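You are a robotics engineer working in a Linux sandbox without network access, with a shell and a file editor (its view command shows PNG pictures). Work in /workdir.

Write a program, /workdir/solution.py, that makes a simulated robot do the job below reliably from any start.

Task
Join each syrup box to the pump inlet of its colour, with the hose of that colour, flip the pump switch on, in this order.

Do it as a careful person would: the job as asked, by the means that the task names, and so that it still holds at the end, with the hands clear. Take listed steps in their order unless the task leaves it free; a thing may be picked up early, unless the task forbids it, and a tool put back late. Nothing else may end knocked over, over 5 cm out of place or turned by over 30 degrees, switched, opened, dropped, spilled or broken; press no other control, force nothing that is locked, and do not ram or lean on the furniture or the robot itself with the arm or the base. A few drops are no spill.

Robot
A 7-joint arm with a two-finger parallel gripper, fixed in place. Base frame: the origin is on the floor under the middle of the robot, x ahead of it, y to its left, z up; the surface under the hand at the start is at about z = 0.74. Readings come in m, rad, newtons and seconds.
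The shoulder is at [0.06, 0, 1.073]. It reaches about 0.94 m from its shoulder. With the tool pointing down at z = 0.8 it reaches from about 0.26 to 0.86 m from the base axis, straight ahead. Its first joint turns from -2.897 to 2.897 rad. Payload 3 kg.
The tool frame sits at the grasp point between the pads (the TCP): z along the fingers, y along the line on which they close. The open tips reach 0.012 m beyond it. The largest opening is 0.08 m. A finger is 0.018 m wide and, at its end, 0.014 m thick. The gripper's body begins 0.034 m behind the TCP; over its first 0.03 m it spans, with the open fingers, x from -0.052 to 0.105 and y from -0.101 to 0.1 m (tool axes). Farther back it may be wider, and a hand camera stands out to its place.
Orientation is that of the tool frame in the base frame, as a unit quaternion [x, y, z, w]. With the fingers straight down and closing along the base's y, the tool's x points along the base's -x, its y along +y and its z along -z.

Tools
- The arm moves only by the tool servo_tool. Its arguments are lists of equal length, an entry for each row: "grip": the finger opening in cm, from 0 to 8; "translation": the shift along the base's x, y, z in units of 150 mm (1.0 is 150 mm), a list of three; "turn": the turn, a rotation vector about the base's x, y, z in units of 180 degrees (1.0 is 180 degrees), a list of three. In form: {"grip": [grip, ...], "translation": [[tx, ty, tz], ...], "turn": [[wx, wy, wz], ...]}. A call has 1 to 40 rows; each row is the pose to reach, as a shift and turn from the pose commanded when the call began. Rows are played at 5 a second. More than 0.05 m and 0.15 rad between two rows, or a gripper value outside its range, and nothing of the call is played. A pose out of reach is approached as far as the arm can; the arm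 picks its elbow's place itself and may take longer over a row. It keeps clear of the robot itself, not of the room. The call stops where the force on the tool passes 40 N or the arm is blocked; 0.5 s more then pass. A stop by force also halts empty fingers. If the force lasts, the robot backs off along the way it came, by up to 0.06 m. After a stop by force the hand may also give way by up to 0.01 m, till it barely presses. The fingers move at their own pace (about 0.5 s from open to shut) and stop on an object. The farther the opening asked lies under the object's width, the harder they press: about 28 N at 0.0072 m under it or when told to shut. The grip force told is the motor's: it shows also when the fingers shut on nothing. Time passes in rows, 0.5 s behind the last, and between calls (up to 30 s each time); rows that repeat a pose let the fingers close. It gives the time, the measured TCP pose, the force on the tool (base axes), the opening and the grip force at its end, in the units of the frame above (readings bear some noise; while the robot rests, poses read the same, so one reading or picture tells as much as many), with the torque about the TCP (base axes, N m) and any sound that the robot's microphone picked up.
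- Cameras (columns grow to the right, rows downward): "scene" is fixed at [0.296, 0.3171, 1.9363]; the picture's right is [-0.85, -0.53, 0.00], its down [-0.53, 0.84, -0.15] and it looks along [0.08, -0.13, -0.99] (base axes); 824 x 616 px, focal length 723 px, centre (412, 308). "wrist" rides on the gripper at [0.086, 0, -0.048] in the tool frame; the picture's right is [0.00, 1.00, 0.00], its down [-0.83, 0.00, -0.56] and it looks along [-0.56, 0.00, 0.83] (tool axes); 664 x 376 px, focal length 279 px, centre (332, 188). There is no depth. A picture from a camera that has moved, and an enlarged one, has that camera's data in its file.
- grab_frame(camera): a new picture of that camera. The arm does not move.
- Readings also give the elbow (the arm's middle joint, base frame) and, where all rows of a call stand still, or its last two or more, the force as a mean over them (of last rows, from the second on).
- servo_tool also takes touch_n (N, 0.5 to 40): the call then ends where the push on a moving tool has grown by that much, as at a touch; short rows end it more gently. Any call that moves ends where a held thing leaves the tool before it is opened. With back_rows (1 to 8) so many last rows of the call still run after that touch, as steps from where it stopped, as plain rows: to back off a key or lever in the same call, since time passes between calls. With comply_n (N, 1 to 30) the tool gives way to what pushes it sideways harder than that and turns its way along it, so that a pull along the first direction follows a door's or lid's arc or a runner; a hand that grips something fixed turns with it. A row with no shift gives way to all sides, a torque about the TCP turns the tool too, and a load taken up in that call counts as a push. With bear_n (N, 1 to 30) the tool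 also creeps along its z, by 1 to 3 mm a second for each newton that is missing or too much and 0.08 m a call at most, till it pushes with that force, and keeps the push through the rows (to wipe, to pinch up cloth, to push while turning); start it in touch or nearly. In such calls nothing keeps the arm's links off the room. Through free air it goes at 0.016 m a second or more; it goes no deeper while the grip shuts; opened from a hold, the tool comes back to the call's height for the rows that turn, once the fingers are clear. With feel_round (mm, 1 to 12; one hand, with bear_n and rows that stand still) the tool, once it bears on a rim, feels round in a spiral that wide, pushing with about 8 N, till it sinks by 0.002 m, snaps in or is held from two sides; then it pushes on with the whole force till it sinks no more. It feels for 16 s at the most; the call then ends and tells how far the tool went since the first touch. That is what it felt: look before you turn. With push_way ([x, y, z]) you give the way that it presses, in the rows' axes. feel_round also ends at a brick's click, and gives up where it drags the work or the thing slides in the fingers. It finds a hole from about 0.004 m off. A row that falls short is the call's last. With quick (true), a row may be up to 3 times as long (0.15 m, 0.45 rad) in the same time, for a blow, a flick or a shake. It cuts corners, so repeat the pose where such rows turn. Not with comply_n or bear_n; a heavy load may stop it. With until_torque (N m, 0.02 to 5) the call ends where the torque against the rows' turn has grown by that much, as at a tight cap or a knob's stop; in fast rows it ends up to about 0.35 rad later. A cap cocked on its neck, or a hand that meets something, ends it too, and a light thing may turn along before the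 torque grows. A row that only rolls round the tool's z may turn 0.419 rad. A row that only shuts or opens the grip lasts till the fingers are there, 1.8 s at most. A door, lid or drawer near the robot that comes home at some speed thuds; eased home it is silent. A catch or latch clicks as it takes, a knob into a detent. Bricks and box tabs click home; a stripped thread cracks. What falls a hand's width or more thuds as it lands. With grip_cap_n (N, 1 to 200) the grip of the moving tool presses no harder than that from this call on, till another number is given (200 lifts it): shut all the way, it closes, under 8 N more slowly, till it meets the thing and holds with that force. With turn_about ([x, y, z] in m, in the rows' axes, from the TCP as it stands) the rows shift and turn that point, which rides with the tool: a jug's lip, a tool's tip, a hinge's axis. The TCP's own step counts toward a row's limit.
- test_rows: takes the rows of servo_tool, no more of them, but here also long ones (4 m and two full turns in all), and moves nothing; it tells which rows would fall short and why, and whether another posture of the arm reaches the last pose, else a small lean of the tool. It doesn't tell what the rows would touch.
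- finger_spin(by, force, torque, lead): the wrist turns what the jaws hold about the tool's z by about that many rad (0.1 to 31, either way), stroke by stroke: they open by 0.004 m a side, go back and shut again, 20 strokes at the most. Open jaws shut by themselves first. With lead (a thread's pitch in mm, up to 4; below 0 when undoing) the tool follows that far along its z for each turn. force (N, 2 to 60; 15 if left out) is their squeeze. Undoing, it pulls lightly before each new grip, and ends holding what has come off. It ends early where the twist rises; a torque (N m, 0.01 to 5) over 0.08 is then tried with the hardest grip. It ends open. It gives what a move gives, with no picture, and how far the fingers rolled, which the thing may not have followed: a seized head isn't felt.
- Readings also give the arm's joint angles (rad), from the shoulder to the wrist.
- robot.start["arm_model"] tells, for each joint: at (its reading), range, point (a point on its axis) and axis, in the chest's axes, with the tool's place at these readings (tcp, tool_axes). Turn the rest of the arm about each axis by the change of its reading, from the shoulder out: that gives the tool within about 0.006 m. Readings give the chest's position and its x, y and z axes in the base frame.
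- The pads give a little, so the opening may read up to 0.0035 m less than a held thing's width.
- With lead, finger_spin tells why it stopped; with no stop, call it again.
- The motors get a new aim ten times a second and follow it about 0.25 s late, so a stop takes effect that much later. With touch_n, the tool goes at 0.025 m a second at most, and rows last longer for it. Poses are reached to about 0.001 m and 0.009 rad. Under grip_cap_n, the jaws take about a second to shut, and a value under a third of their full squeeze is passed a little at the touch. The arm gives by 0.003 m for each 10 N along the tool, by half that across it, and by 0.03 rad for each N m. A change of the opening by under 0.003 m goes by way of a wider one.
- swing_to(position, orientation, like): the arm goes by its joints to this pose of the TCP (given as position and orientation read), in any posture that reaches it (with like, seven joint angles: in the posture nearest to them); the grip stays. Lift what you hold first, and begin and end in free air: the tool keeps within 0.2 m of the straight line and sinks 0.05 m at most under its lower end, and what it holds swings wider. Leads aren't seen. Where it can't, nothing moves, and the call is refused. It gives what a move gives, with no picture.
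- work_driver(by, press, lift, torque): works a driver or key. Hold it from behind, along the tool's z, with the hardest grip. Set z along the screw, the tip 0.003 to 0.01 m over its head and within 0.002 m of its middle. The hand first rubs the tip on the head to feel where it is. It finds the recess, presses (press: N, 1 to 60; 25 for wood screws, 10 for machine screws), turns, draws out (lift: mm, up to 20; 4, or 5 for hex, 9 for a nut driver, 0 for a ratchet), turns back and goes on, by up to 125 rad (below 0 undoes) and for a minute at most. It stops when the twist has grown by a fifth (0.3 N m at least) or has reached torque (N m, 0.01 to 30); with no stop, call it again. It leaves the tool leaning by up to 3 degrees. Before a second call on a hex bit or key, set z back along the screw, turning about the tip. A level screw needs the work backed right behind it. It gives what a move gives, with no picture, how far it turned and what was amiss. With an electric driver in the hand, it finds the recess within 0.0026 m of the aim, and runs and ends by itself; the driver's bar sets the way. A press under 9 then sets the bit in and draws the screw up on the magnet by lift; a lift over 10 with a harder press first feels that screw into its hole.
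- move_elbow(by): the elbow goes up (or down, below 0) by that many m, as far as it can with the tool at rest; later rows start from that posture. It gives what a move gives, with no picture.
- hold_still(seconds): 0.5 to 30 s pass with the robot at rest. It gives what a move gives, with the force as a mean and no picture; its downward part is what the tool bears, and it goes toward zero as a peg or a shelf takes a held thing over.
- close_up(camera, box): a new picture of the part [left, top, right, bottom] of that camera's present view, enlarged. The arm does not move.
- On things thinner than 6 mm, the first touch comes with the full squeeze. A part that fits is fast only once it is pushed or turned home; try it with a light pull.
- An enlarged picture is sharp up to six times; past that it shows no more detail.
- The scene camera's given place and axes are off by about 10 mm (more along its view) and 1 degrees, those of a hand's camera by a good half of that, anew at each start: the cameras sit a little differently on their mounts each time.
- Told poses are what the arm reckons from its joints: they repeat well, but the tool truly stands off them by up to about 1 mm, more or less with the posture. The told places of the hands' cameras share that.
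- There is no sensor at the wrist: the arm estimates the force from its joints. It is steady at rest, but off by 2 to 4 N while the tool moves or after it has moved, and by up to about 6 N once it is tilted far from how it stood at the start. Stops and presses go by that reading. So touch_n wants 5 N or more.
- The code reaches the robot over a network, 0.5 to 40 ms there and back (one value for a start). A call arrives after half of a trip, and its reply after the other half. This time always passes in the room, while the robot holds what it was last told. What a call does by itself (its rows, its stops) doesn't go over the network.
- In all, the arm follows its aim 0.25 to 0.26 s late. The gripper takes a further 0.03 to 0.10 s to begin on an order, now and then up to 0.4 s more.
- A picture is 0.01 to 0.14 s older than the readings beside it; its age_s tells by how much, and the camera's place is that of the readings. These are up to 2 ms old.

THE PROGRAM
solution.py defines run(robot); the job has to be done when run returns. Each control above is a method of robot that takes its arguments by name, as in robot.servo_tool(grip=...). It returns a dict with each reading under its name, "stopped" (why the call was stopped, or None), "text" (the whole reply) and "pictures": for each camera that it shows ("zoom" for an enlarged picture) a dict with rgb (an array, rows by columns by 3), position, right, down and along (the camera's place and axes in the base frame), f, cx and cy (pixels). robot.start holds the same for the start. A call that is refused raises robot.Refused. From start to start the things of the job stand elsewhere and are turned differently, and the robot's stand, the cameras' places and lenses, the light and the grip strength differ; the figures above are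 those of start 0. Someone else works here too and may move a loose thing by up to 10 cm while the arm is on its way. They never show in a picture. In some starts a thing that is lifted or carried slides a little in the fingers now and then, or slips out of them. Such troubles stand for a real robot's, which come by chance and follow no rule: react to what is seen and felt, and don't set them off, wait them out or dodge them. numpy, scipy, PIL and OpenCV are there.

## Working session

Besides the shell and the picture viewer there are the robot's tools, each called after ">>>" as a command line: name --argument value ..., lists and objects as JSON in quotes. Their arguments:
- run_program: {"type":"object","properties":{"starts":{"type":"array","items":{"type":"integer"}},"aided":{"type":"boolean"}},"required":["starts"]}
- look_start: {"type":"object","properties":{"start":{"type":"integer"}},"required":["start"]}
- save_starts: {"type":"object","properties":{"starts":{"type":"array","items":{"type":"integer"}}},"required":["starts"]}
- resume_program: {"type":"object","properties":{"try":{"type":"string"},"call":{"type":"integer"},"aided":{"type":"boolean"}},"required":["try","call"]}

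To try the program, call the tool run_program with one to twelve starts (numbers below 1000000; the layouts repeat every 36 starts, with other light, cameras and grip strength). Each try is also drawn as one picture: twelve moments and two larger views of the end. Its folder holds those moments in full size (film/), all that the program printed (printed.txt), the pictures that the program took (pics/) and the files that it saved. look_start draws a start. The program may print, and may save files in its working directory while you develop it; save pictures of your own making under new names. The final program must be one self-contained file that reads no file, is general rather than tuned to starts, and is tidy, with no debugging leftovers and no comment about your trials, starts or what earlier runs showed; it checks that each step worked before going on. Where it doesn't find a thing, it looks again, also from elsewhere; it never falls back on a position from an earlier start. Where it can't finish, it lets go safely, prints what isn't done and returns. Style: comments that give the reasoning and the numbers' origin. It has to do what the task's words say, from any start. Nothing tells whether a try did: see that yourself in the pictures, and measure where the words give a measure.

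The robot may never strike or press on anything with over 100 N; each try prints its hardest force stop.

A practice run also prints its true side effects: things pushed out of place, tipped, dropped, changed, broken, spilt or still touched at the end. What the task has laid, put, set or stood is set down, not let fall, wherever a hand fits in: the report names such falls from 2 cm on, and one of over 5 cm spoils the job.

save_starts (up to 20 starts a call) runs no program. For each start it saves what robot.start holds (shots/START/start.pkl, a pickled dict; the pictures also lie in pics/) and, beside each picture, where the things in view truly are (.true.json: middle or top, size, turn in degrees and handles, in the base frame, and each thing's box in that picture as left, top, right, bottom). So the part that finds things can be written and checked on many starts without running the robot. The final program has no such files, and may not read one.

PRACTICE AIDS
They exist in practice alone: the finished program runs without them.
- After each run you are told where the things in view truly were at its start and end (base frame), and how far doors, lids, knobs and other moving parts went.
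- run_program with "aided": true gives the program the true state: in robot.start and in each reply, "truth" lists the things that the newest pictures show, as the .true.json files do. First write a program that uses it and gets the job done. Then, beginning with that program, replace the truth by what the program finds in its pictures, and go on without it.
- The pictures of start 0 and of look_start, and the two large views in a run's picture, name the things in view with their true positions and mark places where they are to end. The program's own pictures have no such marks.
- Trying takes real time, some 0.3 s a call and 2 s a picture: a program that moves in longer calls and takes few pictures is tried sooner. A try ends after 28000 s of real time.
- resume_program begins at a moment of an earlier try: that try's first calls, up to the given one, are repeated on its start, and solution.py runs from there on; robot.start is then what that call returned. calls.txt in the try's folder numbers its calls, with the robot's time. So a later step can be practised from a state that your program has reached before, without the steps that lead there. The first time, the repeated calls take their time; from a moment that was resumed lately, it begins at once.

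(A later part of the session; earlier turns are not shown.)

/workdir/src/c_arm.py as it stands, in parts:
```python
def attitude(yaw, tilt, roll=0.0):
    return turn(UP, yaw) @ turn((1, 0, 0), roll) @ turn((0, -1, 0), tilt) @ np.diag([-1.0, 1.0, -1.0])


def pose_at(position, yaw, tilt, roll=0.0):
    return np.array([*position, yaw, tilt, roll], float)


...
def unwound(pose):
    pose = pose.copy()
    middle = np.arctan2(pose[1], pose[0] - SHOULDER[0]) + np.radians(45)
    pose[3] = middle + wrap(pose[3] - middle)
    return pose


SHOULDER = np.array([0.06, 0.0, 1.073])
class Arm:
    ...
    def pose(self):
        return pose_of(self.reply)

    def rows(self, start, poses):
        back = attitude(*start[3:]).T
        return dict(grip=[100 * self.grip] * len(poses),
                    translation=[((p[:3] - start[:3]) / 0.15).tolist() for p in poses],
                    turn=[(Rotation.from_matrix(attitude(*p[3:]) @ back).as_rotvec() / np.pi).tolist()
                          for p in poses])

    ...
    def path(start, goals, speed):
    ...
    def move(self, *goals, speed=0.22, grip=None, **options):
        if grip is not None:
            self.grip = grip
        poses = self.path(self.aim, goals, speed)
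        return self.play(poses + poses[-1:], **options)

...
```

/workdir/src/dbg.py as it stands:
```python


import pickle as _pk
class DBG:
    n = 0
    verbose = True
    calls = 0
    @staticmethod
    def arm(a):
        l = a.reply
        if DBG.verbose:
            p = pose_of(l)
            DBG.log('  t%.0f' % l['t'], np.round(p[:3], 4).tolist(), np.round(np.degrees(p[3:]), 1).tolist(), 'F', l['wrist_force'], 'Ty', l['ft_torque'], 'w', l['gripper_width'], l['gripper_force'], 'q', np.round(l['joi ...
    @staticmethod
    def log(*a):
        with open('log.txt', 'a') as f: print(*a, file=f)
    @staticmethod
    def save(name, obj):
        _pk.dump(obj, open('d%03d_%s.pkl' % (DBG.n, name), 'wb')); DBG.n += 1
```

```bash
cd /workdir; cat e6.py; cat runs/010_start6/log.txt | cut -c1-260 | head -60; cat runs/010_start6/calls.txt | cut -c1-200 | head -40
```

```text
def run(robot):
    arm=Arm(robot); rad=np.radians
    pump=Frame((0.5756,0.1997),0); mount=np.r_[0.0011,0.0013,-0.0011,rad([0.04,0.56,-0.1])]; white=np.array([165,152,130.])
    tilt=rad(29)
    plug=Frame((0.416,0.171),rad(83))
    def at(F,u,z,v=0,t=tilt): return pose_at(F.world([u,v,z]),F.yaw,t)
    arm.move(at(plug,-0.013,0.85),grip=0.03)
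    arm.move(at(plug,-0.013,0.765),speed=0.1)
    arm.move(at(plug,-0.013,0.75),speed=0.01,touch_n=6)
    z=arm.pose[2]+0.0007; dz=z-0.748
    arm.move(at(plug,-0.013,z)); arm.set_grip(0)
    arm.move(at(plug,-0.013,0.84),speed=0.1)
    def measure(c,F):
        V=View(robot.grab_frame(camera='wrist')['pictures']['wrist'],white,mount)
        sc,B=seek_ring(V,c,F,BOX_RING,(-.03,.04),(-.03,.03),rad([-10,0,10]))
        px=ring_pixels(V,B,BOX_RING)
        R=least_squares(lambda p:1000*ring_misfit(V,px,Frame(p[:2],p[2]),BOX_RING),[*B.origin[:2],B.yaw],loss='soft_l1',f_scale=0.2,x_scale=1e-3)
        DBG.log('box',c,sc,len(px),pump.local([*R.x[:2],0]),np.degrees(R.x[2]))
    for name,port in (('inlet',Frame(pump.world([0,-0.1,0]),0)),('green',Frame(pump.world([-0.0249,-0.3581,0]),rad(-11.4))),('red',Frame(pump.world([-0.0103,0.3473,0]),rad(31.1)))):
        DBG.log(name)
        arm.move(at(port,-0.09,0.84))
        arm.move(at(port,-0.045,PORT_Z+dz),speed=0.06)
        if name!='red':
            for i in range(24):
                arm.play([at(port,-0.039+0.002*i,PORT_Z+dz)])
                if arm.reply.get('heard') or arm.reply['wrist_force'][0]<-24: break
        else:
            arm.play([arm.aim]*4,bear_n=20,feel_round=4,push_way=list(port.axes[:,0]))
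        robot.close_up(camera='wrist',box=[249,282,415,376])
        p=arm.pose; arm.move(p)
        arm.move(p-np.r_[0.03*port.axes[:,0],0,0,0],speed=0.02)
        arm.move(at(port,-0.09,0.84,0.04,rad(20)))
        if name!='inlet': measure(name,port)
  t4 [0.4145, 0.1584, 0.85] [82.9, 29.0, -0.3] F [-0.8, 0.2, -1.1] Ty [0.19, 0.03, -0.17] w 0.0301 0.0 q [2.0, -0.3, -1.6, 2.8, 1.1, 0.2, -2.2]   
  t5 [0.4147, 0.1578, 0.765] [82.9, 29.1, -0.2] F [0.2, 0.7, -1.3] Ty [0.16, 0.17, 0.05] w 0.0301 0.0 q [2.4, -0.7, -2.1, 2.7, 0.9, -0.2, -2.3]   
  t8 [0.4143, 0.1576, 0.7551] [82.9, 29.1, -0.1] F [-0.3, 1.1, -0.1] Ty [0.08, 0.12, -0.07] w 0.0301 0.2 q [2.4, -0.8, -2.1, 2.7, 0.9, -0.2, -2.3] stopped in row 8: the force on the tool changed by as much as was asked; th  
  t9 [0.4144, 0.1579, 0.7562] [82.9, 28.9, 0.1] F [-0.1, 1.2, -0.9] Ty [0.09, 0.18, -0.1] w 0.0301 0.1 q [2.4, -0.8, -2.1, 2.7, 0.9, -0.2, -2.3]   
  t10 [0.4145, 0.1582, 0.7554] [83.0, 28.8, 0.2] F [-0.5, 0.4, 0.4] Ty [0.09, 0.08, -0.11] w 0.0146 33.1 q [2.4, -0.8, -2.1, 2.7, 0.9, -0.2, -2.3]   
  t11 [0.4142, 0.1584, 0.8399] [82.9, 28.8, 0.2] F [0.0, 0.6, -1.6] Ty [0.15, 0.12, -0.08] w 0.0146 33.2 q [2.1, -0.3, -1.7, 2.8, 1.0, 0.2, -2.1]   
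inlet
  t14 [0.4858, 0.1002, 0.8402] [-0.1, 28.9, 0.1] F [-1.6, -0.8, -0.9] Ty [0.16, -0.18, 0.03] w 0.0146 32.7 q [2.8, -0.4, -2.4, 2.7, 0.9, -0.6, -0.6]   
  t15 [0.494, 0.0996, 0.8321] [0.1, 28.8, 0.2] F [-1.6, -0.7, -0.1] Ty [0.23, -0.17, 0.1] w 0.0146 33.1 q [2.8, -0.4, -2.4, 2.7, 0.9, -0.6, -0.6]   
  t16 [0.5004, 0.0992, 0.8325] [-0.1, 28.9, 0.1] F [-2.1, -0.6, -0.5] Ty [0.21, -0.21, 0.08] w 0.0146 33.0 q [2.9, -0.4, -2.4, 2.7, 0.9, -0.6, -0.6]   
  t17 [0.5027, 0.0996, 0.8323] [0.1, 28.8, 0.2] F [-1.7, -0.8, -1.0] Ty [0.28, -0.16, 0.1] w 0.0146 33.4 q [2.9, -0.4, -2.4, 2.7, 0.9, -0.6, -0.6]   
  t18 [0.5039, 0.0991, 0.8322] [-0.1, 28.8, 0.1] F [-1.3, -0.7, -0.7] Ty [0.29, -0.13, 0.09] w 0.0146 32.8 q [2.8, -0.4, -2.4, 2.7, 0.9, -0.6, -0.6]   
  t18 [0.5064, 0.0992, 0.8322] [-0.1, 28.8, 0.1] F [-1.8, -0.3, -0.8] Ty [0.2, -0.14, 0.02] w 0.0146 33.1 q [2.8, -0.5, -2.4, 2.7, 0.9, -0.6, -0.6]   
  t19 [0.5089, 0.0994, 0.8321] [-0.1, 28.9, 0.1] F [-1.9, 0.3, -1.2] Ty [0.17, -0.16, 0.09] w 0.0146 33.4 q [2.8, -0.5, -2.4, 2.6, 0.9, -0.6, -0.6]   
  t20 [0.5105, 0.0997, 0.8322] [0.1, 28.8, 0.2] F [-1.6, -0.2, -1.2] Ty [0.24, -0.13, 0.15] w 0.0146 33.1 q [2.8, -0.5, -2.4, 2.6, 1.0, -0.6, -0.7]   
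  t20 [0.5126, 0.0991, 0.832] [-0.1, 28.8, 0.1] F [-1.9, -0.7, -0.4] Ty [0.31, -0.1, 0.14] w 0.0146 32.7 q [2.8, -0.5, -2.4, 2.6, 1.0, -0.6, -0.7]   
  t21 [0.5146, 0.1001, 0.832] [-0.1, 28.8, 0.1] F [-1.6, -0.6, -0.4] Ty [0.28, -0.07, 0.05] w 0.0146 32.6 q [2.8, -0.5, -2.4, 2.6, 1.0, -0.6, -0.7]   
  t22 [0.5168, 0.0998, 0.8321] [0.1, 28.8, 0.2] F [-1.2, -1.0, -0.6] Ty [0.3, 0.0, 0.02] w 0.0146 33.7 q [2.8, -0.5, -2.4, 2.6, 1.0, -0.6, -0.7]   
  t23 [0.5181, 0.0995, 0.8322] [0.1, 28.8, 0.2] F [-1.4, -1.0, 0.0] Ty [0.29, -0.02, 0.05] w 0.0146 33.0 q [2.8, -0.5, -2.4, 2.6, 1.0, -0.6, -0.7]   
  t24 [0.5204, 0.0994, 0.832] [-0.1, 28.8, 0.1] F [-1.8, -0.4, -0.3] Ty [0.18, -0.15, 0.03] w 0.0146 33.4 q [2.8, -0.5, -2.4, 2.6, 1.0, -0.6, -0.7]   
  t24 [0.5225, 0.0994, 0.8321] [-0.1, 28.8, 0.1] F [-1.7, -0.5, 0.0] Ty [0.24, -0.15, 0.1] w 0.0146 33.2 q [2.8, -0.5, -2.4, 2.6, 1.0, -0.6, -0.7]   
  t25 [0.5244, 0.1, 0.8324] [0.1, 28.8, 0.2] F [-2.2, -0.9, 0.3] Ty [0.31, -0.25, 0.03] w 0.0146 32.6 q [2.8, -0.5, -2.4, 2.6, 1.0, -0.6, -0.7]   
  t26 [0.5267, 0.0997, 0.832] [-0.1, 28.8, 0.1] F [-1.7, -0.5, -0.2] Ty [0.28, -0.17, 0.07] w 0.0146 33.8 q [2.8, -0.5, -2.4, 2.6, 1.0, -0.6, -0.7]   
  t26 [0.5278, 0.0993, 0.8321] [-0.1, 28.8, 0.1] F [-2.0, -0.1, 0.0] Ty [0.23, -0.15, 0.09] w 0.0146 32.9 q [2.8, -0.5, -2.4, 2.6, 1.0, -0.6, -0.8]   
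  t27 [0.5302, 0.0994, 0.8319] [-0.1, 28.8, 0.1] F [-1.9, -0.9, -0.1] Ty [0.26, -0.15, 0.14] w 0.0146 33.4 q [2.8, -0.5, -2.4, 2.6, 1.0, -0.6, -0.8]   
  t28 [0.5327, 0.0996, 0.8319] [-0.1, 28.8, 0.1] F [-1.3, -0.7, 0.6] Ty [0.18, -0.12, 0.06] w 0.0146 33.4 q [2.8, -0.5, -2.4, 2.6, 1.0, -0.6, -0.8]   
  t29 [0.5348, 0.0988, 0.8321] [-0.1, 28.8, 0.1] F [-1.0, -0.8, 0.4] Ty [0.17, -0.1, 0.04] w 0.0146 32.9 q [2.8, -0.5, -2.4, 2.5, 1.0, -0.6, -0.8]   
  t30 [0.536, 0.1, 0.832] [0.1, 28.8, 0.2] F [-0.8, -0.3, 0.5] Ty [0.25, -0.1, 0.01] w 0.0146 33.1 q [2.8, -0.5, -2.4, 2.5, 1.0, -0.6, -0.8]   
  t30 [0.5364, 0.0999, 0.832] [-0.1, 28.7, 0.1] F [-7.1, -0.2, 1.7] Ty [0.15, -0.14, -0.01] w 0.0146 33.2 q [2.8, -0.5, -2.4, 2.5, 1.0, -0.6, -0.8]   
  t31 [0.5365, 0.0997, 0.8322] [0.2, 28.2, 0.2] F [-11.2, -0.2, 2.4] Ty [0.15, -0.04, 0.03] w 0.0146 33.1 q [2.8, -0.5, -2.4, 2.5, 1.1, -0.5, -0.8]   
  t32 [0.537, 0.0995, 0.8325] [0.2, 28.2, 0.3] F [-17.8, -0.2, 3.3] Ty [0.13, -0.03, 0.03] w 0.0146 32.9 q [2.8, -0.5, -2.4, 2.5, 1.1, -0.5, -0.8]   
  t32 [0.5372, 0.0996, 0.8316] [0.2, 27.9, 0.3] F [-23.4, -0.1, 2.8] Ty [0.12, 0.06, 0.01] w 0.0146 33.0 q [2.8, -0.5, -2.4, 2.5, 1.1, -0.5, -0.8]   
  t33 [0.5374, 0.0994, 0.8313] [0.2, 27.8, 0.3] F [-27.0, 0.3, 2.5] Ty [0.13, 0.05, 0.0] w 0.0146 33.3 q [2.9, -0.5, -2.4, 2.5, 1.1, -0.5, -0.8]   
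  t34 [0.502, 0.0988, 0.8704] [0.5, 27.4, 0.6] F [0.1, 0.5, 0.0] Ty [0.17, -0.03, -0.02] w 0.0146 32.8 q [2.7, -0.3, -2.2, 2.6, 1.2, -0.4, -0.9]   
  t37 [0.4712, 0.0989, 0.8707] [0.5, 27.4, 0.6] F [-0.1, 0.6, -0.5] Ty [0.06, -0.03, -0.02] w 0.0146 32.9 q [2.6, -0.3, -2.1, 2.8, 1.1, -0.5, -0.7]   
  t38 [0.4496, 0.1397, 0.8795] [-0.0, 19.5, 0.5] F [-0.3, -0.6, -0.3] Ty [0.25, -0.09, 0.02] w 0.0146 32.9 q [2.7, -0.3, -2.0, 2.5, 1.9, -0.5, -1.4]   
green
  t40 [0.4401, 0.0286, 0.8804] [-4.4, 22.6, 0.1] F [-1.5, 0.3, 0.8] Ty [0.21, -0.08, 0.11] w 0.0146 32.8 q [2.6, -0.0, -2.2, 2.8, 1.5, -0.2, -1.1]   
  t42 [0.4849, 0.0201, 0.8336] [-4.4, 22.5, 0.2] F [-1.2, -0.7, -0.3] Ty [0.19, -0.04, 0.08] w 0.0146 33.5 q [2.5, -0.4, -2.2, 2.7, 1.1, -0.4, -0.9]   
  t42 [0.4903, 0.0194, 0.8331] [-4.5, 22.5, 0.2] F [-1.2, -0.9, -0.2] Ty [0.21, -0.13, 0.12] w 0.0146 32.7 q [2.5, -0.4, -2.3, 2.7, 1.2, -0.4, -0.9]   
  t43 [0.4917, 0.0189, 0.8329] [-4.4, 22.5, 0.2] F [-1.0, -0.5, -0.4] Ty [0.16, -0.1, 0.13] w 0.0146 32.8 q [2.5, -0.4, -2.3, 2.7, 1.2, -0.4, -0.9]   
  t44 [0.4941, 0.0181, 0.8333] [-4.4, 22.5, 0.2] F [-1.5, -0.1, -0.6] Ty [0.16, -0.16, 0.09] w 0.0146 32.7 q [2.6, -0.4, -2.3, 2.7, 1.2, -0.4, -1.0]   
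  t45 [0.4956, 0.0177, 0.8334] [-4.5, 22.5, 0.2] F [-1.0, -0.5, -0.1] Ty [0.15, -0.11, 0.1] w 0.0146 33.3 q [2.6, -0.4, -2.3, 2.6, 1.2, -0.4, -1.0]   
  t46 [0.4981, 0.0171, 0.8334] [-4.5, 22.5, 0.2] F [-0.9, 0.6, 0.2] Ty [0.1, -0.06, 0.06] w 0.0146 33.2 q [2.6, -0.4, -2.3, 2.6, 1.2, -0.4, -1.0]   
  t46 [0.5002, 0.0177, 0.8333] [-4.4, 22.5, 0.2] F [0.0, 0.1, -0.1] Ty [0.11, -0.01, 0.12] w 0.0146 32.9 q [2.6, -0.4, -2.3, 2.6, 1.2, -0.4, -1.0]   
  t47 [0.5018, 0.0166, 0.8334] [-4.5, 22.5, 0.2] F [-0.2, 0.4, -1.2] Ty [0.14, 0.0, 0.08] w 0.0146 33.5 q [2.6, -0.4, -2.3, 2.6, 1.2, -0.4, -1.0]   
  t48 [0.5042, 0.016, 0.8334] [-4.5, 22.5, 0.2] F [-0.5, 0.5, -1.5] Ty [0.1, -0.07, 0.09] w 0.0146 33.5 q [2.6, -0.4, -2.3, 2.6, 1.2, -0.4, -1.0]   
  t48 [0.5062, 0.0157, 0.8331] [-4.4, 22.5, 0.2] F [-1.1, 0.4, -1.1] Ty [0.13, -0.09, 0.08] w 0.0146 33.3 q [2.6, -0.4, -2.3, 2.6, 1.2, -0.4, -1.0]   
  t49 [0.5075, 0.0153, 0.8333] [-4.5, 22.5, 0.2] F [-0.9, 0.8, -1.8] Ty [0.05, -0.11, 0.03] w 0.0146 32.8 q [2.6, -0.4, -2.3, 2.6, 1.2, -0.4, -1.0]   
  t50 [0.5096, 0.0156, 0.8332] [-4.4, 22.5, 0.2] F [-1.2, 0.0, -1.8] Ty [0.07, -0.12, 0.07] w 0.0146 32.3 q [2.6, -0.4, -2.3, 2.6, 1.2, -0.4, -1.0]   
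  t51 [0.5119, 0.0145, 0.8332] [-4.4, 22.5, 0.2] F [-1.0, 0.8, -1.5] Ty [0.07, -0.07, 0.05] w 0.0146 33.0 q [2.6, -0.4, -2.3, 2.6, 1.3, -0.4, -1.1]   
  t52 [0.5138, 0.0139, 0.8332] [-4.5, 22.5, 0.2] F [-1.4, 0.9, -1.6] Ty [0.04, -0.16, 0.11] w 0.0146 32.9 q [2.6, -0.4, -2.4, 2.6, 1.3, -0.4, -1.1]   
  t52 [0.5163, 0.0143, 0.8334] [-4.4, 22.5, 0.2] F [-1.5, 0.3, -1.4] Ty [0.17, -0.14, 0.09] w 0.0146 33.3 q [2.6, -0.4, -2.4, 2.6, 1.3, -0.4, -1.1]   
  t53 [0.518, 0.013, 0.8333] [-4.5, 22.5, 0.2] F [-1.3, 0.8, -0.9] Ty [0.13, -0.12, -0.01] w 0.0146 32.9 q [2.6, -0.4, -2.4, 2.6, 1.3, -0.4, -1.1]   
  t54 [0.5202, 0.013, 0.8331] [-4.4, 22.5, 0.2] F [-0.2, -0.3, -0.5] Ty [0.18, 0.01, 0.08] w 0.0146 33.2 q [2.6, -0.4, -2.3, 2.5, 1.3, -0.4, -1.1]   
  t54 [0.5219, 0.0129, 0.8333] [-4.4, 22.5, 0.2] F [0.1, -0.2, -0.3] Ty [0.21, 0.01, 0.07] w 0.0146 33.1 q [2.6, -0.4, -2.4, 2.5, 1.3, -0.4, -1.1]   
  t55 [0.5243, 0.0121, 0.8337] [-4.4, 22.5, 0.2] F [-0.9, -1.0, -0.5] Ty [0.29, -0.11, 0.07] w 0.0146 32.9 q [2.6, -0.4, -2.4, 2.5, 1.4, -0.4, -1.2]   
  t56 [0.5256, 0.0116, 0.8336] [-4.5, 22.5, 0.2] F [-0.4, -0.6, -1.2] Ty [0.27, -0.03, 0.03] w 0.0146 32.6 q [2.6, -0.4, -2.3, 2.5, 1.4, -0.4, -1.2]   
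  t57 [0.5285, 0.0115, 0.8338] [-4.4, 22.5, 0.2] F [-1.1, -0.4, -0.7] Ty [0.18, -0.14, 0.08] w 0.0146 32.6 q [2.6, -0.4, -2.3, 2.5, 1.4, -0.4, -1.2]   
  t58 [0.5297, 0.011, 0.8333] [-4.4, 22.5, 0.2] F [-1.7, -0.4, -0.7] Ty [0.23, -0.2, 0.08] w 0.0146 33.3 q [2.6, -0.4, -2.4, 2.5, 1.4, -0.4, -1.2]   
1 3.6 s servo_tool
2 5.4 s servo_tool
3 7.5 s servo_tool
4 8.6 s servo_tool
5 9.6 s servo_tool
6 11.3 s servo_tool
7 14.3 s servo_tool
8 15.2 s servo_tool
9 16.0 s servo_tool
10 16.7 s servo_tool
11 17.5 s servo_tool
12 18.2 s servo_tool
13 19.0 s servo_tool
14 19.7 s servo_tool
15 20.5 s servo_tool
16 21.2 s servo_tool
17 22.0 s servo_tool
18 22.7 s servo_tool
19 23.5 s servo_tool
20 24.2 s servo_tool
21 25.0 s servo_tool
22 25.7 s servo_tool
23 26.5 s servo_tool
24 27.2 s servo_tool
25 28.0 s servo_tool
26 28.7 s servo_tool
27 29.5 s servo_tool
28 30.2 s servo_tool
29 31.1 s servo_tool
30 31.8 s servo_tool
31 32.5 s servo_tool
32 33.3 s servo_tool
33 33.3 s close_up
34 34.5 s servo_tool
35 36.8 s servo_tool
36 38.0 s servo_tool
37 39.9 s servo_tool
38 41.8 s servo_tool
39 42.5 s servo_tool
40 43.3 s servo_tool
```

```bash
cd /workdir; python3 -c "
import pickle,numpy as np
s=pickle.load(open('shots/0/start.pkl','rb'))
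print(s.keys())
m=s['arm_model']
print(type(m))
import pprint; pprint.pprint(m,width=200)
print(s['text'][:1500])
"
cat > e7.py <<'E'
def run(robot):
    arm=Arm(robot); rad=np.radians
    print(arm.pose)
    g=pose_at([0.5306,0.0997,0.793],0,rad(29))
    arm.grip=0
    print(robot.test_rows(**arm.rows(arm.aim,arm.path(arm.aim,[g],0.06))))
    arm.move(g,speed=0.06)
    print({k:v for k,v in arm.reply.items() if k!='pictures'})
    r=robot.move_elbow(by=0.2)
    print({k:v for k,v in r.items() if k!='pictures'})
E
cat src/a_base.py src/b_row.py src/c_arm.py src/d_ring.py src/dbg.py e7.py > solution.py
```

```text
dict_keys(['stopped', 'text', 't', 'position', 'orientation', 'wrist_force', 'ft_torque', 'gripper_width', 'gripper_force', 'joint angles', 'elbow', 'chest position', 'chest axes', 'pictures', 'arm_model'])
<class 'dict'>
{'at': [-0.37333, -0.60563, -0.06824, 2.3185, -0.03927, 1.42803, -0.42429],
 'axis': [[0.0, 0.0, 1.0], [0.3647, 0.9311, 0.0], [-0.53, 0.2076, 0.8222], [0.416, 0.9085, 0.0388], [0.9022, -0.4071, -0.1426], [0.4113, 0.9115, -0.0001], [-0.0004, 0.0001, -1.0]],
 'point': [[0.06, 0.0, 0.0], [0.06, 0.0, 0.0], [-0.1075, 0.0656, 0.2598], [-0.0465, 0.0357, 0.3067], [0.3093, -0.1284, 0.3335], [0.3093, -0.1284, 0.3335], [0.3895, -0.1646, 0.2264]],
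 'range': [[-2.86234, 2.86234], [-1.72788, 1.72788], [-2.86234, 2.86234], [0.10472, 3.03687], [-2.86234, 2.86234], [-0.57596, 3.12414], [-3.64774, 2.07694]],
 'slides': [False, False, False, False, False, False, False],
 'tcp': [0.3894, -0.1646, 0.1264],
 'tool_axes': [[-1.0, -0.0004, 0.0004], [-0.0004, 1.0, 0.0001], [-0.0004, 0.0001, -1.0]]}
t: 0.0
position: [0.3893, -0.1647, 1.1993]
orientation: [0.0, 1.0, 0.0, 0.0]
wrist_force: [0.0, 0.0, 0.0]
ft_torque: [0.0, 0.0, 0.0]
gripper_width: 0.08
gripper_force: 0.1
joint angles: [-0.374, -0.606, -0.068, 2.318, -0.04, 1.428, -0.424]
elbow: [-0.0471, 0.0362, 1.3798]
chest position: [0.0001, -0.0001, 1.0731]
chest axes: [[1.0, 0.0, 0.0], [0.0, 1.0, 0.0], [0.0, 0.0, 1.0]]
```

>>> resume_program --try "010_start6" --call 7

```text
start 6: the program ran to its end; ended at 16 s after 3 calls; force stops 0; side effects: sy green hose a is still touched; picture: runs/011_start6/film.png
truly, at the start (base frame, m): brown hose middle [0.401, 0.485, 0.744]; brown hose plug middle [0.41, 0.665, 0.748], turned 1.0 degrees; brown hose plug middle [0.42, 0.309, 0.748], turned -178.0 degrees; orange hose middle [0.499, -0.019, 0.744]; orange hose plug middle [0.514, 0.158, 0.748], turned -4.0 degrees; orange hose plug middle [0.492, -0.197, 0.748], turned 176.0 degrees; red hose middle [0.41, 0.42, 0.751]; red hose plug middle [0.422, 0.597, 0.748], turned -1.0 degrees; red hose plug middle [0.414, 0.242, 0.748], turned -180.0 degrees; green hose middle [0.392, -0.006, 0.744]; green hose plug middle [0.416, 0.171, 0.748], turned -7.0 degrees; green hose plug middle [0.375, -0.183, 0.748], turned 173.0 degrees; blue hose middle [0.491, 0.448, 0.744]; blue hose plug middle [0.479, 0.626, 0.748], turned 5.0 degrees; blue hose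 plug middle [0.51, 0.271, 0.748], turned -175.0 degrees; yellow hose middle [0.446, 0.001, 0.744]
truly, at the end (base frame, m): brown hose middle [0.401, 0.485, 0.744]; brown hose plug middle [0.41, 0.665, 0.748], turned 1.0 degrees; brown hose plug middle [0.42, 0.309, 0.748], turned -178.0 degrees; orange hose middle [0.499, -0.019, 0.744]; orange hose plug middle [0.514, 0.158, 0.748], turned -4.0 degrees; orange hose plug middle [0.492, -0.197, 0.748], turned 176.0 degrees; red hose middle [0.41, 0.42, 0.751]; red hose plug middle [0.422, 0.597, 0.748], turned -1.0 degrees; red hose plug middle [0.414, 0.242, 0.748], turned -180.0 degrees; green hose middle [0.382, 0.02, 0.774]; green hose plug middle [0.508, 0.099, 0.825], turned -90.0 degrees; green hose plug middle [0.345, -0.14, 0.748], turned 180.0 degrees; blue hose middle [0.491, 0.448, 0.744]; blue hose plug middle [0.479, 0.626, 0.748], turned 5.0 degrees; blue hose plug middle [0.51, 0.271, 0.748], turned -175.0 degrees; yellow hose middle [0.446, 0.001, 0.744]
); short by 0.01 m and 0.0 rad; another posture of the arm reaches the last pose)', 'would fall short': 'row 2, 3, 4, 5, 6 (row 2: joint 1, 6 at its end (1 is at the shoulder); short by 0.01 m and 0.0 rad; another posture of the arm reaches the last pose)', 'pictures': {}}
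{'stopped': None, 'text': "t: 15.3\nposition: [0.4952, 0.0992, 0.8327]\norientation: [0.001, 0.969, 0.001, 0.248]\nwrist_force: [-1.5, -0.6, -0.2]\nft_torque: [0.2, -0.16, 0.08]\ngripper_width: 0.0146\ngripper_force: 32.9\njoint angles: [2.848, -0.429, -2.395, 2.695, 0.897, -0.581, -0.586]\nelbow: [0.2548, -0.0, 1.3351]\nout of reach, approached as far as the arm can: row 2 (row 2: joint 1, 6 at its end (1 is at the shoulder); short by 0.01 m and 0.0 rad)\njoints allow a turn about the tool's z of: [2.618, -2.967]\nchest position: [-0.0001, 0.0001, 1.073]\nchest axes: [[1.0, 0.0, 0.0], [0.0, 1.0, 0.0], [0.0, 0.0, 1.0]]", 't': 15.3, 'position': [0.4952, 0.0992, 0.8327], 'orientation': [0.001, 0.969, 0.001, 0.248], 'wrist_force': [-1.5, -0.6, -0.2], 'ft_torque': [0.2, -0.16, 0.08], 'gripper_width': 0.0146, 'gripper_force': 32.9, 'joint angles': [2.848, -0.429, -2.395, 2.695, 0.897, -0.581, -0.586], 'elbow': [0.2548, -0.0, 1.3351], 'out of reach, approached as far as the arm can': 'row 2 (row 2: joint 1, 6 at its end (1 is at the shoulder); short by 0.01 m and 0.0 rad)', "joints allow a turn about the tool's z of": [2.618, -2.967], 'chest position': [-0.0001, 0.0001, 1.073], 'chest axes': [[1.0, 0.0, 0.0], [0.0, 1.0, 0.0], [0.0, 0.0, 1.0]]}
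{'stopped': None, 'text': 't: 16.1\nposition: [0.4949, 0.0994, 0.8323]\norientation: [0.0, 0.969, 0.001, 0.248]\nwrist_force: [-1.6, -0.5, -0.6]\nft_torque: [0.18, -0.18, 0.12]\ngripper_width: 0.0146\ngripper_force: 33.3\njoint angles: [2.848, -0.431, -2.395, 2.695, 0.897, -0.583, -0.585]\nelbow: [0.2548, -0.0, 1.3351]\nout of reach, approached as far as the arm can: row 1\nchest position: [-0.0001, 0.0001, 1.073]\nchest axes: [[1.0, 0.0, 0.0], [0.0, 1.0, 0.0], [0.0, 0.0, 1.0]]', 't': 16.1, 'position': [0.4949, 0.0994, 0.8323], 'orientation': [0.0, 0.969, 0.001, 0.248], 'wrist_force': [-1.6, -0.5, -0.6], 'ft_torque': [0.18, -0.18, 0.12], 'gripper_width': 0.0146, 'gripper_force': 33.3, 'joint angles': [2.848, -0.431, -2.395, 2.695, 0.897, -0.583, -0.585], 'elbow': [0.2548, -0.0, 1.3351], 'out of reach, approached as far as the arm can': 'row 1', 'chest position': [-0.0001, 0.0001, 1.073], 'chest axes': [[1.0, 0.0, 0.0], [0.0, 1.0, 0.0], [0.0, 0.0, 1.0]]}
```

```bash
cd /workdir; cat > src/c_kin.py <<'E'
class Joints:
    def __init__(self, start):
        model = start["arm_model"]
        chest, axes = np.array(start["chest position"]), np.array(start["chest axes"]).T
        self.zero = np.array(model["at"])
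        self.low, self.high = np.array(model["range"]).T
        self.axes = np.array(model["axis"]) @ axes.T
        self.axes /= np.linalg.norm(self.axes, axis=1, keepdims=True)
        self.points = np.array(model["point"]) @ axes.T + chest
        self.tcp = axes @ model["tcp"] + chest
        self.tool = axes @ np.array(model["tool_axes"]).T

    def forward(self, angles):
        turns = Rotation.from_rotvec(self.axes * (angles - self.zero)[:, None]).as_matrix()
        rotation, shift = np.eye(3), np.zeros(3)
        axes, points = [], []
        for step, axis, point in zip(turns, self.axes, self.points):
            axes.append(rotation @ axis)
            points.append(rotation @ point + shift)
            shift = shift + rotation @ (point - step @ point)
            rotation = rotation @ step
        tcp = rotation @ self.tcp + shift
        return tcp, rotation @ self.tool, np.c_[np.cross(axes, tcp - np.array(points)), axes].T

    def posture(self, pose):
        """The joint angles for a pose and their least distance from an end (below 0: no reach)."""
        goal = attitude(*pose[3:])
        azimuth = np.arctan2(pose[1], pose[0] - SHOULDER[0])
        angles = np.array([azimuth, 0.5, 0, 1.9, 0, 0.7, azimuth - unwound(pose)[3]])
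        for _ in range(40):
            tcp, tool, jacobian = self.forward(angles)
            error = np.r_[pose[:3] - tcp, Rotation.from_matrix(goal @ tool.T).as_rotvec()]
            low, high = self.low + 0.45, self.high - 0.45
            low[3] = 0.6
            over = angles - np.clip(angles, low, high)
            weight = np.array([0, 0, 1.0, 0, 0.3, 0, 0])
            stiffness = weight + 20 * (over != 0) + 0.3
            scale = np.array([1e6] * 3 + [1e5] * 3)
            step = np.linalg.solve(jacobian.T * scale @ jacobian + np.diag(stiffness),
                                   jacobian.T * scale @ error - weight * angles - 20 * over)
            angles = angles + step * min(1, 0.4 / abs(step).max())
            if abs(step).max() < 2e-3:
                break
        if np.linalg.norm(error[:3]) > 0.002 or np.linalg.norm(error[3:]) > 0.02:
            return angles, -1.0
        return angles, np.minimum(angles - self.low, self.high - angles).min()


E
cat > t_kin.py <<'E'
import pickle,time,json
for f in 'a_base c_arm c_kin'.split(): exec(open(f'src/{f}.py').read())
s=pickle.load(open('shots/6/start.pkl','rb'))
J=Joints(s)
print(J.forward(np.array([2.848, -0.429, -2.395, 2.695, 0.897, -0.581, -0.586]))[:2], attitude(0,np.radians(28.8)))
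np.set_printoptions(precision=2,suppress=True,linewidth=200)
for tilt in (29,15,0):
  print('tilt',tilt, list(range(-120,240,30)))
  for r in (0.25,0.3,0.35,0.4,0.45,0.5,0.6,0.7,0.75,0.8,0.85,0.9,0.95):
    t=time.time()
    print(r,np.array([J.posture(pose_at([r,0,0.756],np.radians(y),np.radians(tilt)))[1] for y in range(-120,240,30)]),'%.3f'%((time.time()-t)/12))
for r in (0.4,0.45,0.5,0.6):
  for y in (0,30,60,90): print(r,y,J.posture(pose_at([r,0,0.756],np.radians(y),np.radians(29))))
E
python3 t_kin.py
```

```text
(array([0.495323  , 0.09826004, 0.83292656]), array([[-0.87677132,  0.00219235,  0.48090265],
       [ 0.00311521,  0.99999454,  0.0011209 ],
       [-0.48089758,  0.00248085, -0.87677334]])) [[-0.87630668  0.          0.48175367]
 [ 0.          1.          0.        ]
 [-0.48175367  0.         -0.87630668]]
tilt 29 [-120, -90, -60, -30, 0, 30, 60, 90, 120, 150, 180, 210]
0.25 [ 0.1   0.31 -0.17 -1.   -1.04 -1.    0.    0.03  0.05  0.06  0.06  0.07] 0.010
0.3 [ 0.21  0.12 -0.06 -1.   -1.   -1.    0.12  0.13  0.17  0.2   0.21  0.2 ] 0.004
0.35 [ 0.33  0.23  0.08 -1.   -1.   -1.    0.23  0.25  0.29  0.34  0.36  0.34] 0.005
0.4 [ 0.4   0.31  0.25 -0.14 -1.   -0.14  0.34  0.36  0.42  0.48  0.51  0.42] 0.006
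0.45 [ 0.39  0.41  0.39 -0.02 -0.23 -0.02  0.46  0.49  0.56  0.64  0.51  0.42] 0.004
0.5 [ 0.38  0.43  0.43  0.08 -0.1   0.08  0.58  0.62  0.72  0.75  0.51  0.41] 0.003
0.6 [0.34 0.42 0.56 0.29 0.13 0.29 0.84 0.92 1.05 0.81 0.51 0.4 ] 0.003
0.7 [0.22 0.41 0.44 0.49 0.34 0.49 0.95 0.91 0.82 0.73 0.51 0.36] 0.003
0.75 [0.13 0.4  0.44 0.6  0.46 0.6  0.86 0.79 0.66 0.48 0.31 0.25] 0.003
0.8 [-1.    0.39  0.45  0.73  0.58  0.73  0.74  0.62 -1.   -1.   -1.   -1.  ] 0.006
0.85 [-1.    0.3   0.56  0.64  0.66  0.64  0.57 -1.   -1.   -1.   -1.   -1.  ] 0.009
0.9 [-1.   -1.   -1.    0.45  0.48  0.45 -1.   -1.   -1.   -1.   -1.   -1.  ] 0.010
0.95 [-1. -1. -1. -1. -1. -1. -1. -1. -1. -1. -1. -1.] 0.014
tilt 15 [-120, -90, -60, -30, 0, 30, 60, 90, 120, 150, 180, 210]
0.25 [ 0.01 -0.09 -0.2  -1.   -1.   -1.    0.07  0.05  0.02 -0.05  0.01  0.01] 0.007
0.3 [ 0.11  0.31 -0.07 -0.12 -0.23 -0.12  0.2   0.14  0.11  0.08  0.05  0.11] 0.004
0.35 [ 0.21  0.2   0.09 -0.01 -0.05 -0.01  0.28  0.23  0.22  0.21  0.19  0.21] 0.004
0.4 [0.34 0.28 0.17 0.13 0.09 0.13 0.36 0.33 0.33 0.34 0.34 0.35] 0.003
0.45 [0.4  0.36 0.31 0.27 0.21 0.27 0.45 0.43 0.45 0.48 0.5  0.42] 0.003
0.5 [0.4  0.44 0.43 0.39 0.32 0.39 0.43 0.54 0.6  0.64 0.51 0.41] 0.004
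0.6 [0.38 0.43 0.55 0.59 0.52 0.59 0.77 0.86 0.94 0.87 0.51 0.4 ] 0.002
0.7 [0.34 0.43 0.67 0.79 0.72 0.79 0.98 0.95 0.91 0.87 0.51 0.37] 0.002
0.75 [0.29 0.42 0.73 0.89 0.83 0.89 0.87 0.83 0.77 0.72 0.51 0.34] 0.002
0.8 [0.16 0.42 0.74 0.77 0.78 0.77 0.74 0.67 0.58 0.47 0.4  0.22] 0.002
0.85 [-1.    0.38  0.55  0.61  0.63  0.61  0.55  0.39 -1.   -1.   -1.   -1.  ] 0.007
0.9 [-1.   -1.   -1.   -1.    0.33 -1.   -1.   -1.   -1.   -1.   -1.   -1.  ] 0.013
0.95 [-1. -1. -1. -1. -1. -1. -1. -1. -1. -1. -1. -1.] 0.014
tilt 0 [-120, -90, -60, -30, 0, 30, 60, 90, 120, 150, 180, 210]
0.25 [-0.16 -0.19 -0.19 -0.19 -0.19 -0.19 -0.19 -0.19 -0.19 -0.19 -0.19 -0.16] 0.003
0.3 [ 0.03 -0.08 -0.02  0.03  0.03  0.03  0.03  0.03  0.03  0.03  0.03  0.03] 0.008
0.35 [0.22 0.05 0.12 0.22 0.22 0.22 0.22 0.22 0.22 0.22 0.22 0.22] 0.006
0.4 [0.29 0.19 0.25 0.29 0.29 0.29 0.29 0.29 0.29 0.29 0.29 0.29] 0.005
0.45 [0.37 0.34 0.34 0.34 0.34 0.34 0.34 0.34 0.34 0.34 0.34 0.37] 0.002
0.5 [0.43 0.49 0.49 0.49 0.49 0.49 0.49 0.49 0.49 0.49 0.49 0.43] 0.002
0.6 [0.41 0.51 0.83 0.83 0.83 0.83 0.83 0.83 0.83 0.83 0.51 0.41] 0.001
0.7 [0.39 0.51 0.96 0.96 0.96 0.96 0.96 0.96 0.96 0.96 0.51 0.39] 0.001
0.75 [0.37 0.51 0.84 0.84 0.84 0.84 0.84 0.84 0.84 0.84 0.51 0.37] 0.002
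0.8 [0.33 0.51 0.69 0.69 0.69 0.69 0.69 0.69 0.69 0.69 0.51 0.33] 0.002
0.85 [0.17 0.43 0.43 0.43 0.43 0.43 0.43 0.43 0.43 0.43 0.43 0.17] 0.002
0.9 [-1. -1. -1. -1. -1. -1. -1. -1. -1. -1. -1. -1.] 0.014
0.95 [-1. -1. -1. -1. -1. -1. -1. -1. -1. -1. -1. -1.] 0.014
0.4 0 (array([-0.21,  0.6 ,  0.21,  2.95,  0.1 , -0.94, -0.15]), -1.0)
0.4 30 (array([-0.82,  0.67,  0.51,  2.95, -0.17, -0.71, -0.83]), np.float64(-0.137102200410246))
0.4 60 (array([-0.13,  0.31,  0.08,  2.7 ,  1.82,  0.43, -2.89]), np.float64(0.34104182020636387))
0.4 90 (array([-0.13,  0.33,  0.04,  2.67,  1.23,  0.52, -2.85]), np.float64(0.3643749442196471))
0.45 0 (array([-0.02,  0.61,  0.02,  2.84,  0.01, -0.81, -0.02]), np.float64(-0.23058155089919452))
0.45 30 (array([-0.77,  0.65,  0.52,  2.83, -0.16, -0.6 , -0.77]), np.float64(-0.0216752317736868))
0.45 60 (array([-0.08,  0.37,  0.05,  2.58,  1.71,  0.43, -2.75]), np.float64(0.45946534803225525))
0.45 90 (array([-0.23,  0.39,  0.14,  2.55,  1.08,  0.52, -2.71]), np.float64(0.4859556580685891))
0.5 0 (array([ 0.  ,  0.6 , -0.  ,  2.71, -0.  , -0.68,  0.  ]), np.float64(-0.10070689880705319))
0.5 30 (array([-0.7 ,  0.65,  0.49,  2.69, -0.19, -0.49, -0.69]), np.float64(0.08498064681307288))
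0.5 60 (array([-0.12,  0.44,  0.1 ,  2.45,  1.57,  0.4 , -2.6 ]), np.float64(0.5825821167730934))
0.5 90 (array([-0.26,  0.46,  0.17,  2.42,  0.96,  0.53, -2.58]), np.float64(0.6187008397355225))
0.6 0 (array([-0.  ,  0.66, -0.  ,  2.43, -0.  , -0.45,  0.  ]), np.float64(0.1280201498290212))
0.6 30 (array([-0.59,  0.72,  0.43,  2.39, -0.3 , -0.29, -0.52]), np.float64(0.2874647307730703))
0.6 60 (array([-0.26,  0.59,  0.24,  2.2 ,  1.19,  0.34, -2.25]), np.float64(0.8352657502082788))
0.6 90 (array([-0.27,  0.62,  0.19,  2.12,  0.74,  0.61, -2.34]), np.float64(0.9210963267006123))
```

```bash
cd /workdir; cat > t_lay.py <<'E'
import pickle,json,glob
for f in 'a_base'.split(): exec(open(f'src/{f}.py').read())
rows=pickle.load(open('rows.pkl','rb'))
print(type(rows), list(rows.items())[:2] if isinstance(rows,dict) else rows[:2])
print(glob.glob('shots/0/*'),glob.glob('shots/0/pics/*'))
j=json.load(open(glob.glob('shots/0/pics/*scene*.true.json')[0]))
print(str(j)[:700])
E
python3 t_lay.py; cat t_cal.py; cat e5.py; cat mont.py
```

```text
<class 'dict'> [(0, (array([0.52, 0.15, 0.  ]), np.float64(0.0))), (1, (array([0.33, 0.45, 0.  ]), np.float64(0.767944870877505)))]
['shots/0/start.pkl', 'shots/0/pics'] ['shots/0/pics/000_wrist.true.json', 'shots/0/pics/000_scene.png', 'shots/0/pics/000_wrist.json', 'shots/0/pics/000_scene.json', 'shots/0/pics/000_scene.true.json', 'shots/0/pics/000_wrist.png']
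{'time_s': 0.0, 'things': [{'name': 'brown hose', 'centre': [0.321, 0.387, 0.744], 'corners': [[0.317, 0.541, 0.748], [0.317, 0.541, 0.748], [0.334, 0.234, 0.748], [0.334, 0.234, 0.748]], 'top_z': 0.748, 'box': [323, 359, 421, 527]}, {'name': 'brown hose plug', 'centre': [0.315, 0.565, 0.748], 'size': [0.016, 0.016, 0.052], 'yaw': 3.0, 'tilt': 90, 'foot_top_z': [0.74, 0.756], 'box': [306, 524, 326, 556]}, {'name': 'brown hose plug', 'centre': [0.335, 0.21, 0.748], 'size': [0.016, 0.016, 0.052], 'yaw': -177.0, 'tilt': 90, 'foot_top_z': [0.74, 0.756], 'box': [416, 331, 435, 360]}, {'name': 'orange hose', 'centre': [0.447, -0.117, 0.744], 'corners': [[0.45, 0.038, 0.748], [0.45, 0.038, 0.748], 
import pickle,json,time,glob,sys
exec(''.join(open('src/'+f).read() for f in ('a_base.py','b_row.py','d_ring.py')))
ORDER=['green','yellow','orange','brown','blue','red']
for s in (0,4,6,8,23,33):
    L=lambda n: pickle.load(open(glob.glob(f'runs/009_start{s}/d*_{n}.pkl')[0],'rb'))
    P,_,o,y=L('left'); row=Frame(o,y); V=View(P)
    white=np.median(V.sample(V.rgb,row.world(grid(np.linspace(-.22,-.06,20),np.linspace(0,.4,40),[TABLE]))),0)
    obs=[]
    for i in range(5):
        V=View(L('cal%dz'%i)[0],white)
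        for k,c in enumerate(ORDER):
            sc,F=seek_ring(V,c,row,INLET_RING,(-.04,.04),(-.16,.16))
            px=ring_pixels(V,F,INLET_RING)
            obs.append((V,k,px,F,sc))
    print(s,'white',white,'score min %.2f'%min(o[4] for o in obs),'n min',min(len(o[2]) for o in obs))
    o0=np.mean([o[3].origin for o in obs],0)
    def res(x):
        F=Frame(x[6:8],x[8]); r=[]
        for V,k,px,_,_ in obs:
            V.remount(x[:6]); r.append(ring_misfit(V,px,Frame(F.world([0,(k-2.5)*x[9],0]),F.yaw),x[10],x[11]))
        return np.concatenate(r)*1000
    R=least_squares(res,[0]*6+[o0[0],o0[1],y,0.04,INLET_RING,PORT_Z],loss='soft_l1',f_scale=0.3,x_scale=1e-3)
    x=R.x; print('  mount mm',np.round(x[:3]*1e3,1),'deg',np.round(np.degrees(x[3:6]),2),'pump',np.round(x[6:8],4),'%.2f'%np.degrees(x[8]),'pitch,R,z',np.round(x[9:],4),'med',np.round(np.median(abs(R.fun)),3))
    pickle.dump((x,white),open(f'tmp/cal{s}.pkl','wb'))
    F=Frame(x[6:8],x[8])
    for f,cs in zip(sorted(glob.glob(f'runs/009_start{s}/d*_boxes.pkl')),(('blue','brown','red'),('yellow','orange','green'))):
        V=View(pickle.load(open(f,'rb'))[0],white,x[:6])
        for c in cs:
            sc,B=seek_ring(V,c,F,BOX_RING,(-.08,.02),(-.48,.48),np.radians([-20,0,20]))
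            px=ring_pixels(V,B,BOX_RING)
            R=least_squares(lambda p:1000*ring_misfit(V,px,Frame(p[:2],p[2]),p[3]),[*B.origin[:2],B.yaw,BOX_RING],loss='soft_l1',f_scale=0.2,x_scale=1e-3)
            print('    ',c,'%.2f'%sc,len(px),np.round(F.local([*R.x[:2],0])[:2],4),'yaw %.1f'%np.degrees(R.x[2]-F.yaw),'R %.4f'%R.x[3],'med %.2f'%np.median(abs(R.fun)))
def run(robot):
    arm=Arm(robot)
    sc,row=find_row([View(robot.start['pictures'][c]) for c in ('scene','wrist')])
    def at(u,v,z,yaw,tilt): return pose_at(row.world([u,v,z]),row.yaw+np.radians(yaw),np.radians(tilt))
    def shot(name,zoom=None):
        P=robot.grab_frame(camera='wrist')['pictures']['wrist']; DBG.save(name,(P,arm.pose,row.origin,row.yaw))
        if zoom is not None:
            V=View(P); q=V.project(row.world([[0,-.15,.785],[0,.15,.785],[0,0,.75],[0,0,.82]]))
            lo=np.clip(q.min(0),0,V.size); hi=np.clip(q.max(0),0,V.size)
            Z=robot.close_up(camera='wrist',box=[int(a) for a in (*lo,*hi)])['pictures']['zoom']; DBG.save(name+'z',(Z,arm.pose,row.origin,row.yaw))
    arm.move(at(-0.08,0,1.15,0,-15),grip=0.08); shot('over')
    arm.move(at(-0.14,0.24,0.99,0,-15)); shot('left')
    arm.move(at(-0.14,-0.24,0.99,0,-15)); shot('right')
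    for i,c in enumerate([(-0.12,-0.1,0.95,40,5),(-0.12,0.1,0.95,-40,5),(-0.07,0,0.97,0,-15),(-0.11,0,0.88,0,10),(-0.09,0,0.84,0,28)]):
        arm.move(at(*c)); shot('cal%d'%i,1)
    for v in (0.26,-0.26):
        arm.move(at(-0.12,0,0.95,0,10),at(-0.12,v,0.95,0,10)); shot('boxes')
import sys,cv2,numpy as np
def mont(ims,cols,w,out,labels=None):
    t=[]
    for i,im in enumerate(ims):
        if isinstance(im,str): im=cv2.imread(im)
        h=int(im.shape[0]*w/im.shape[1])
        im=cv2.resize(im,(w,h),interpolation=cv2.INTER_AREA if w<im.shape[1] else cv2.INTER_CUBIC)
        if labels: cv2.putText(im,str(labels[i]),(4,16),0,0.55,(255,255,0),2)
        t.append(im)
    H=max(a.shape[0] for a in t)
    t=[np.pad(a,((0,H-a.shape[0]),(0,0),(0,0))) for a in t]
    while len(t)%cols: t.append(np.zeros_like(t[0]))
    cv2.imwrite(out,np.vstack([np.hstack(t[i:i+cols]) for i in range(0,len(t),cols)]))
if __name__=='__main__':
    import os
    f=sys.argv[4:]
    mont(f,int(sys.argv[2]),int(sys.argv[3]),sys.argv[1],[os.path.basename(x)[:14] for x in f])
```

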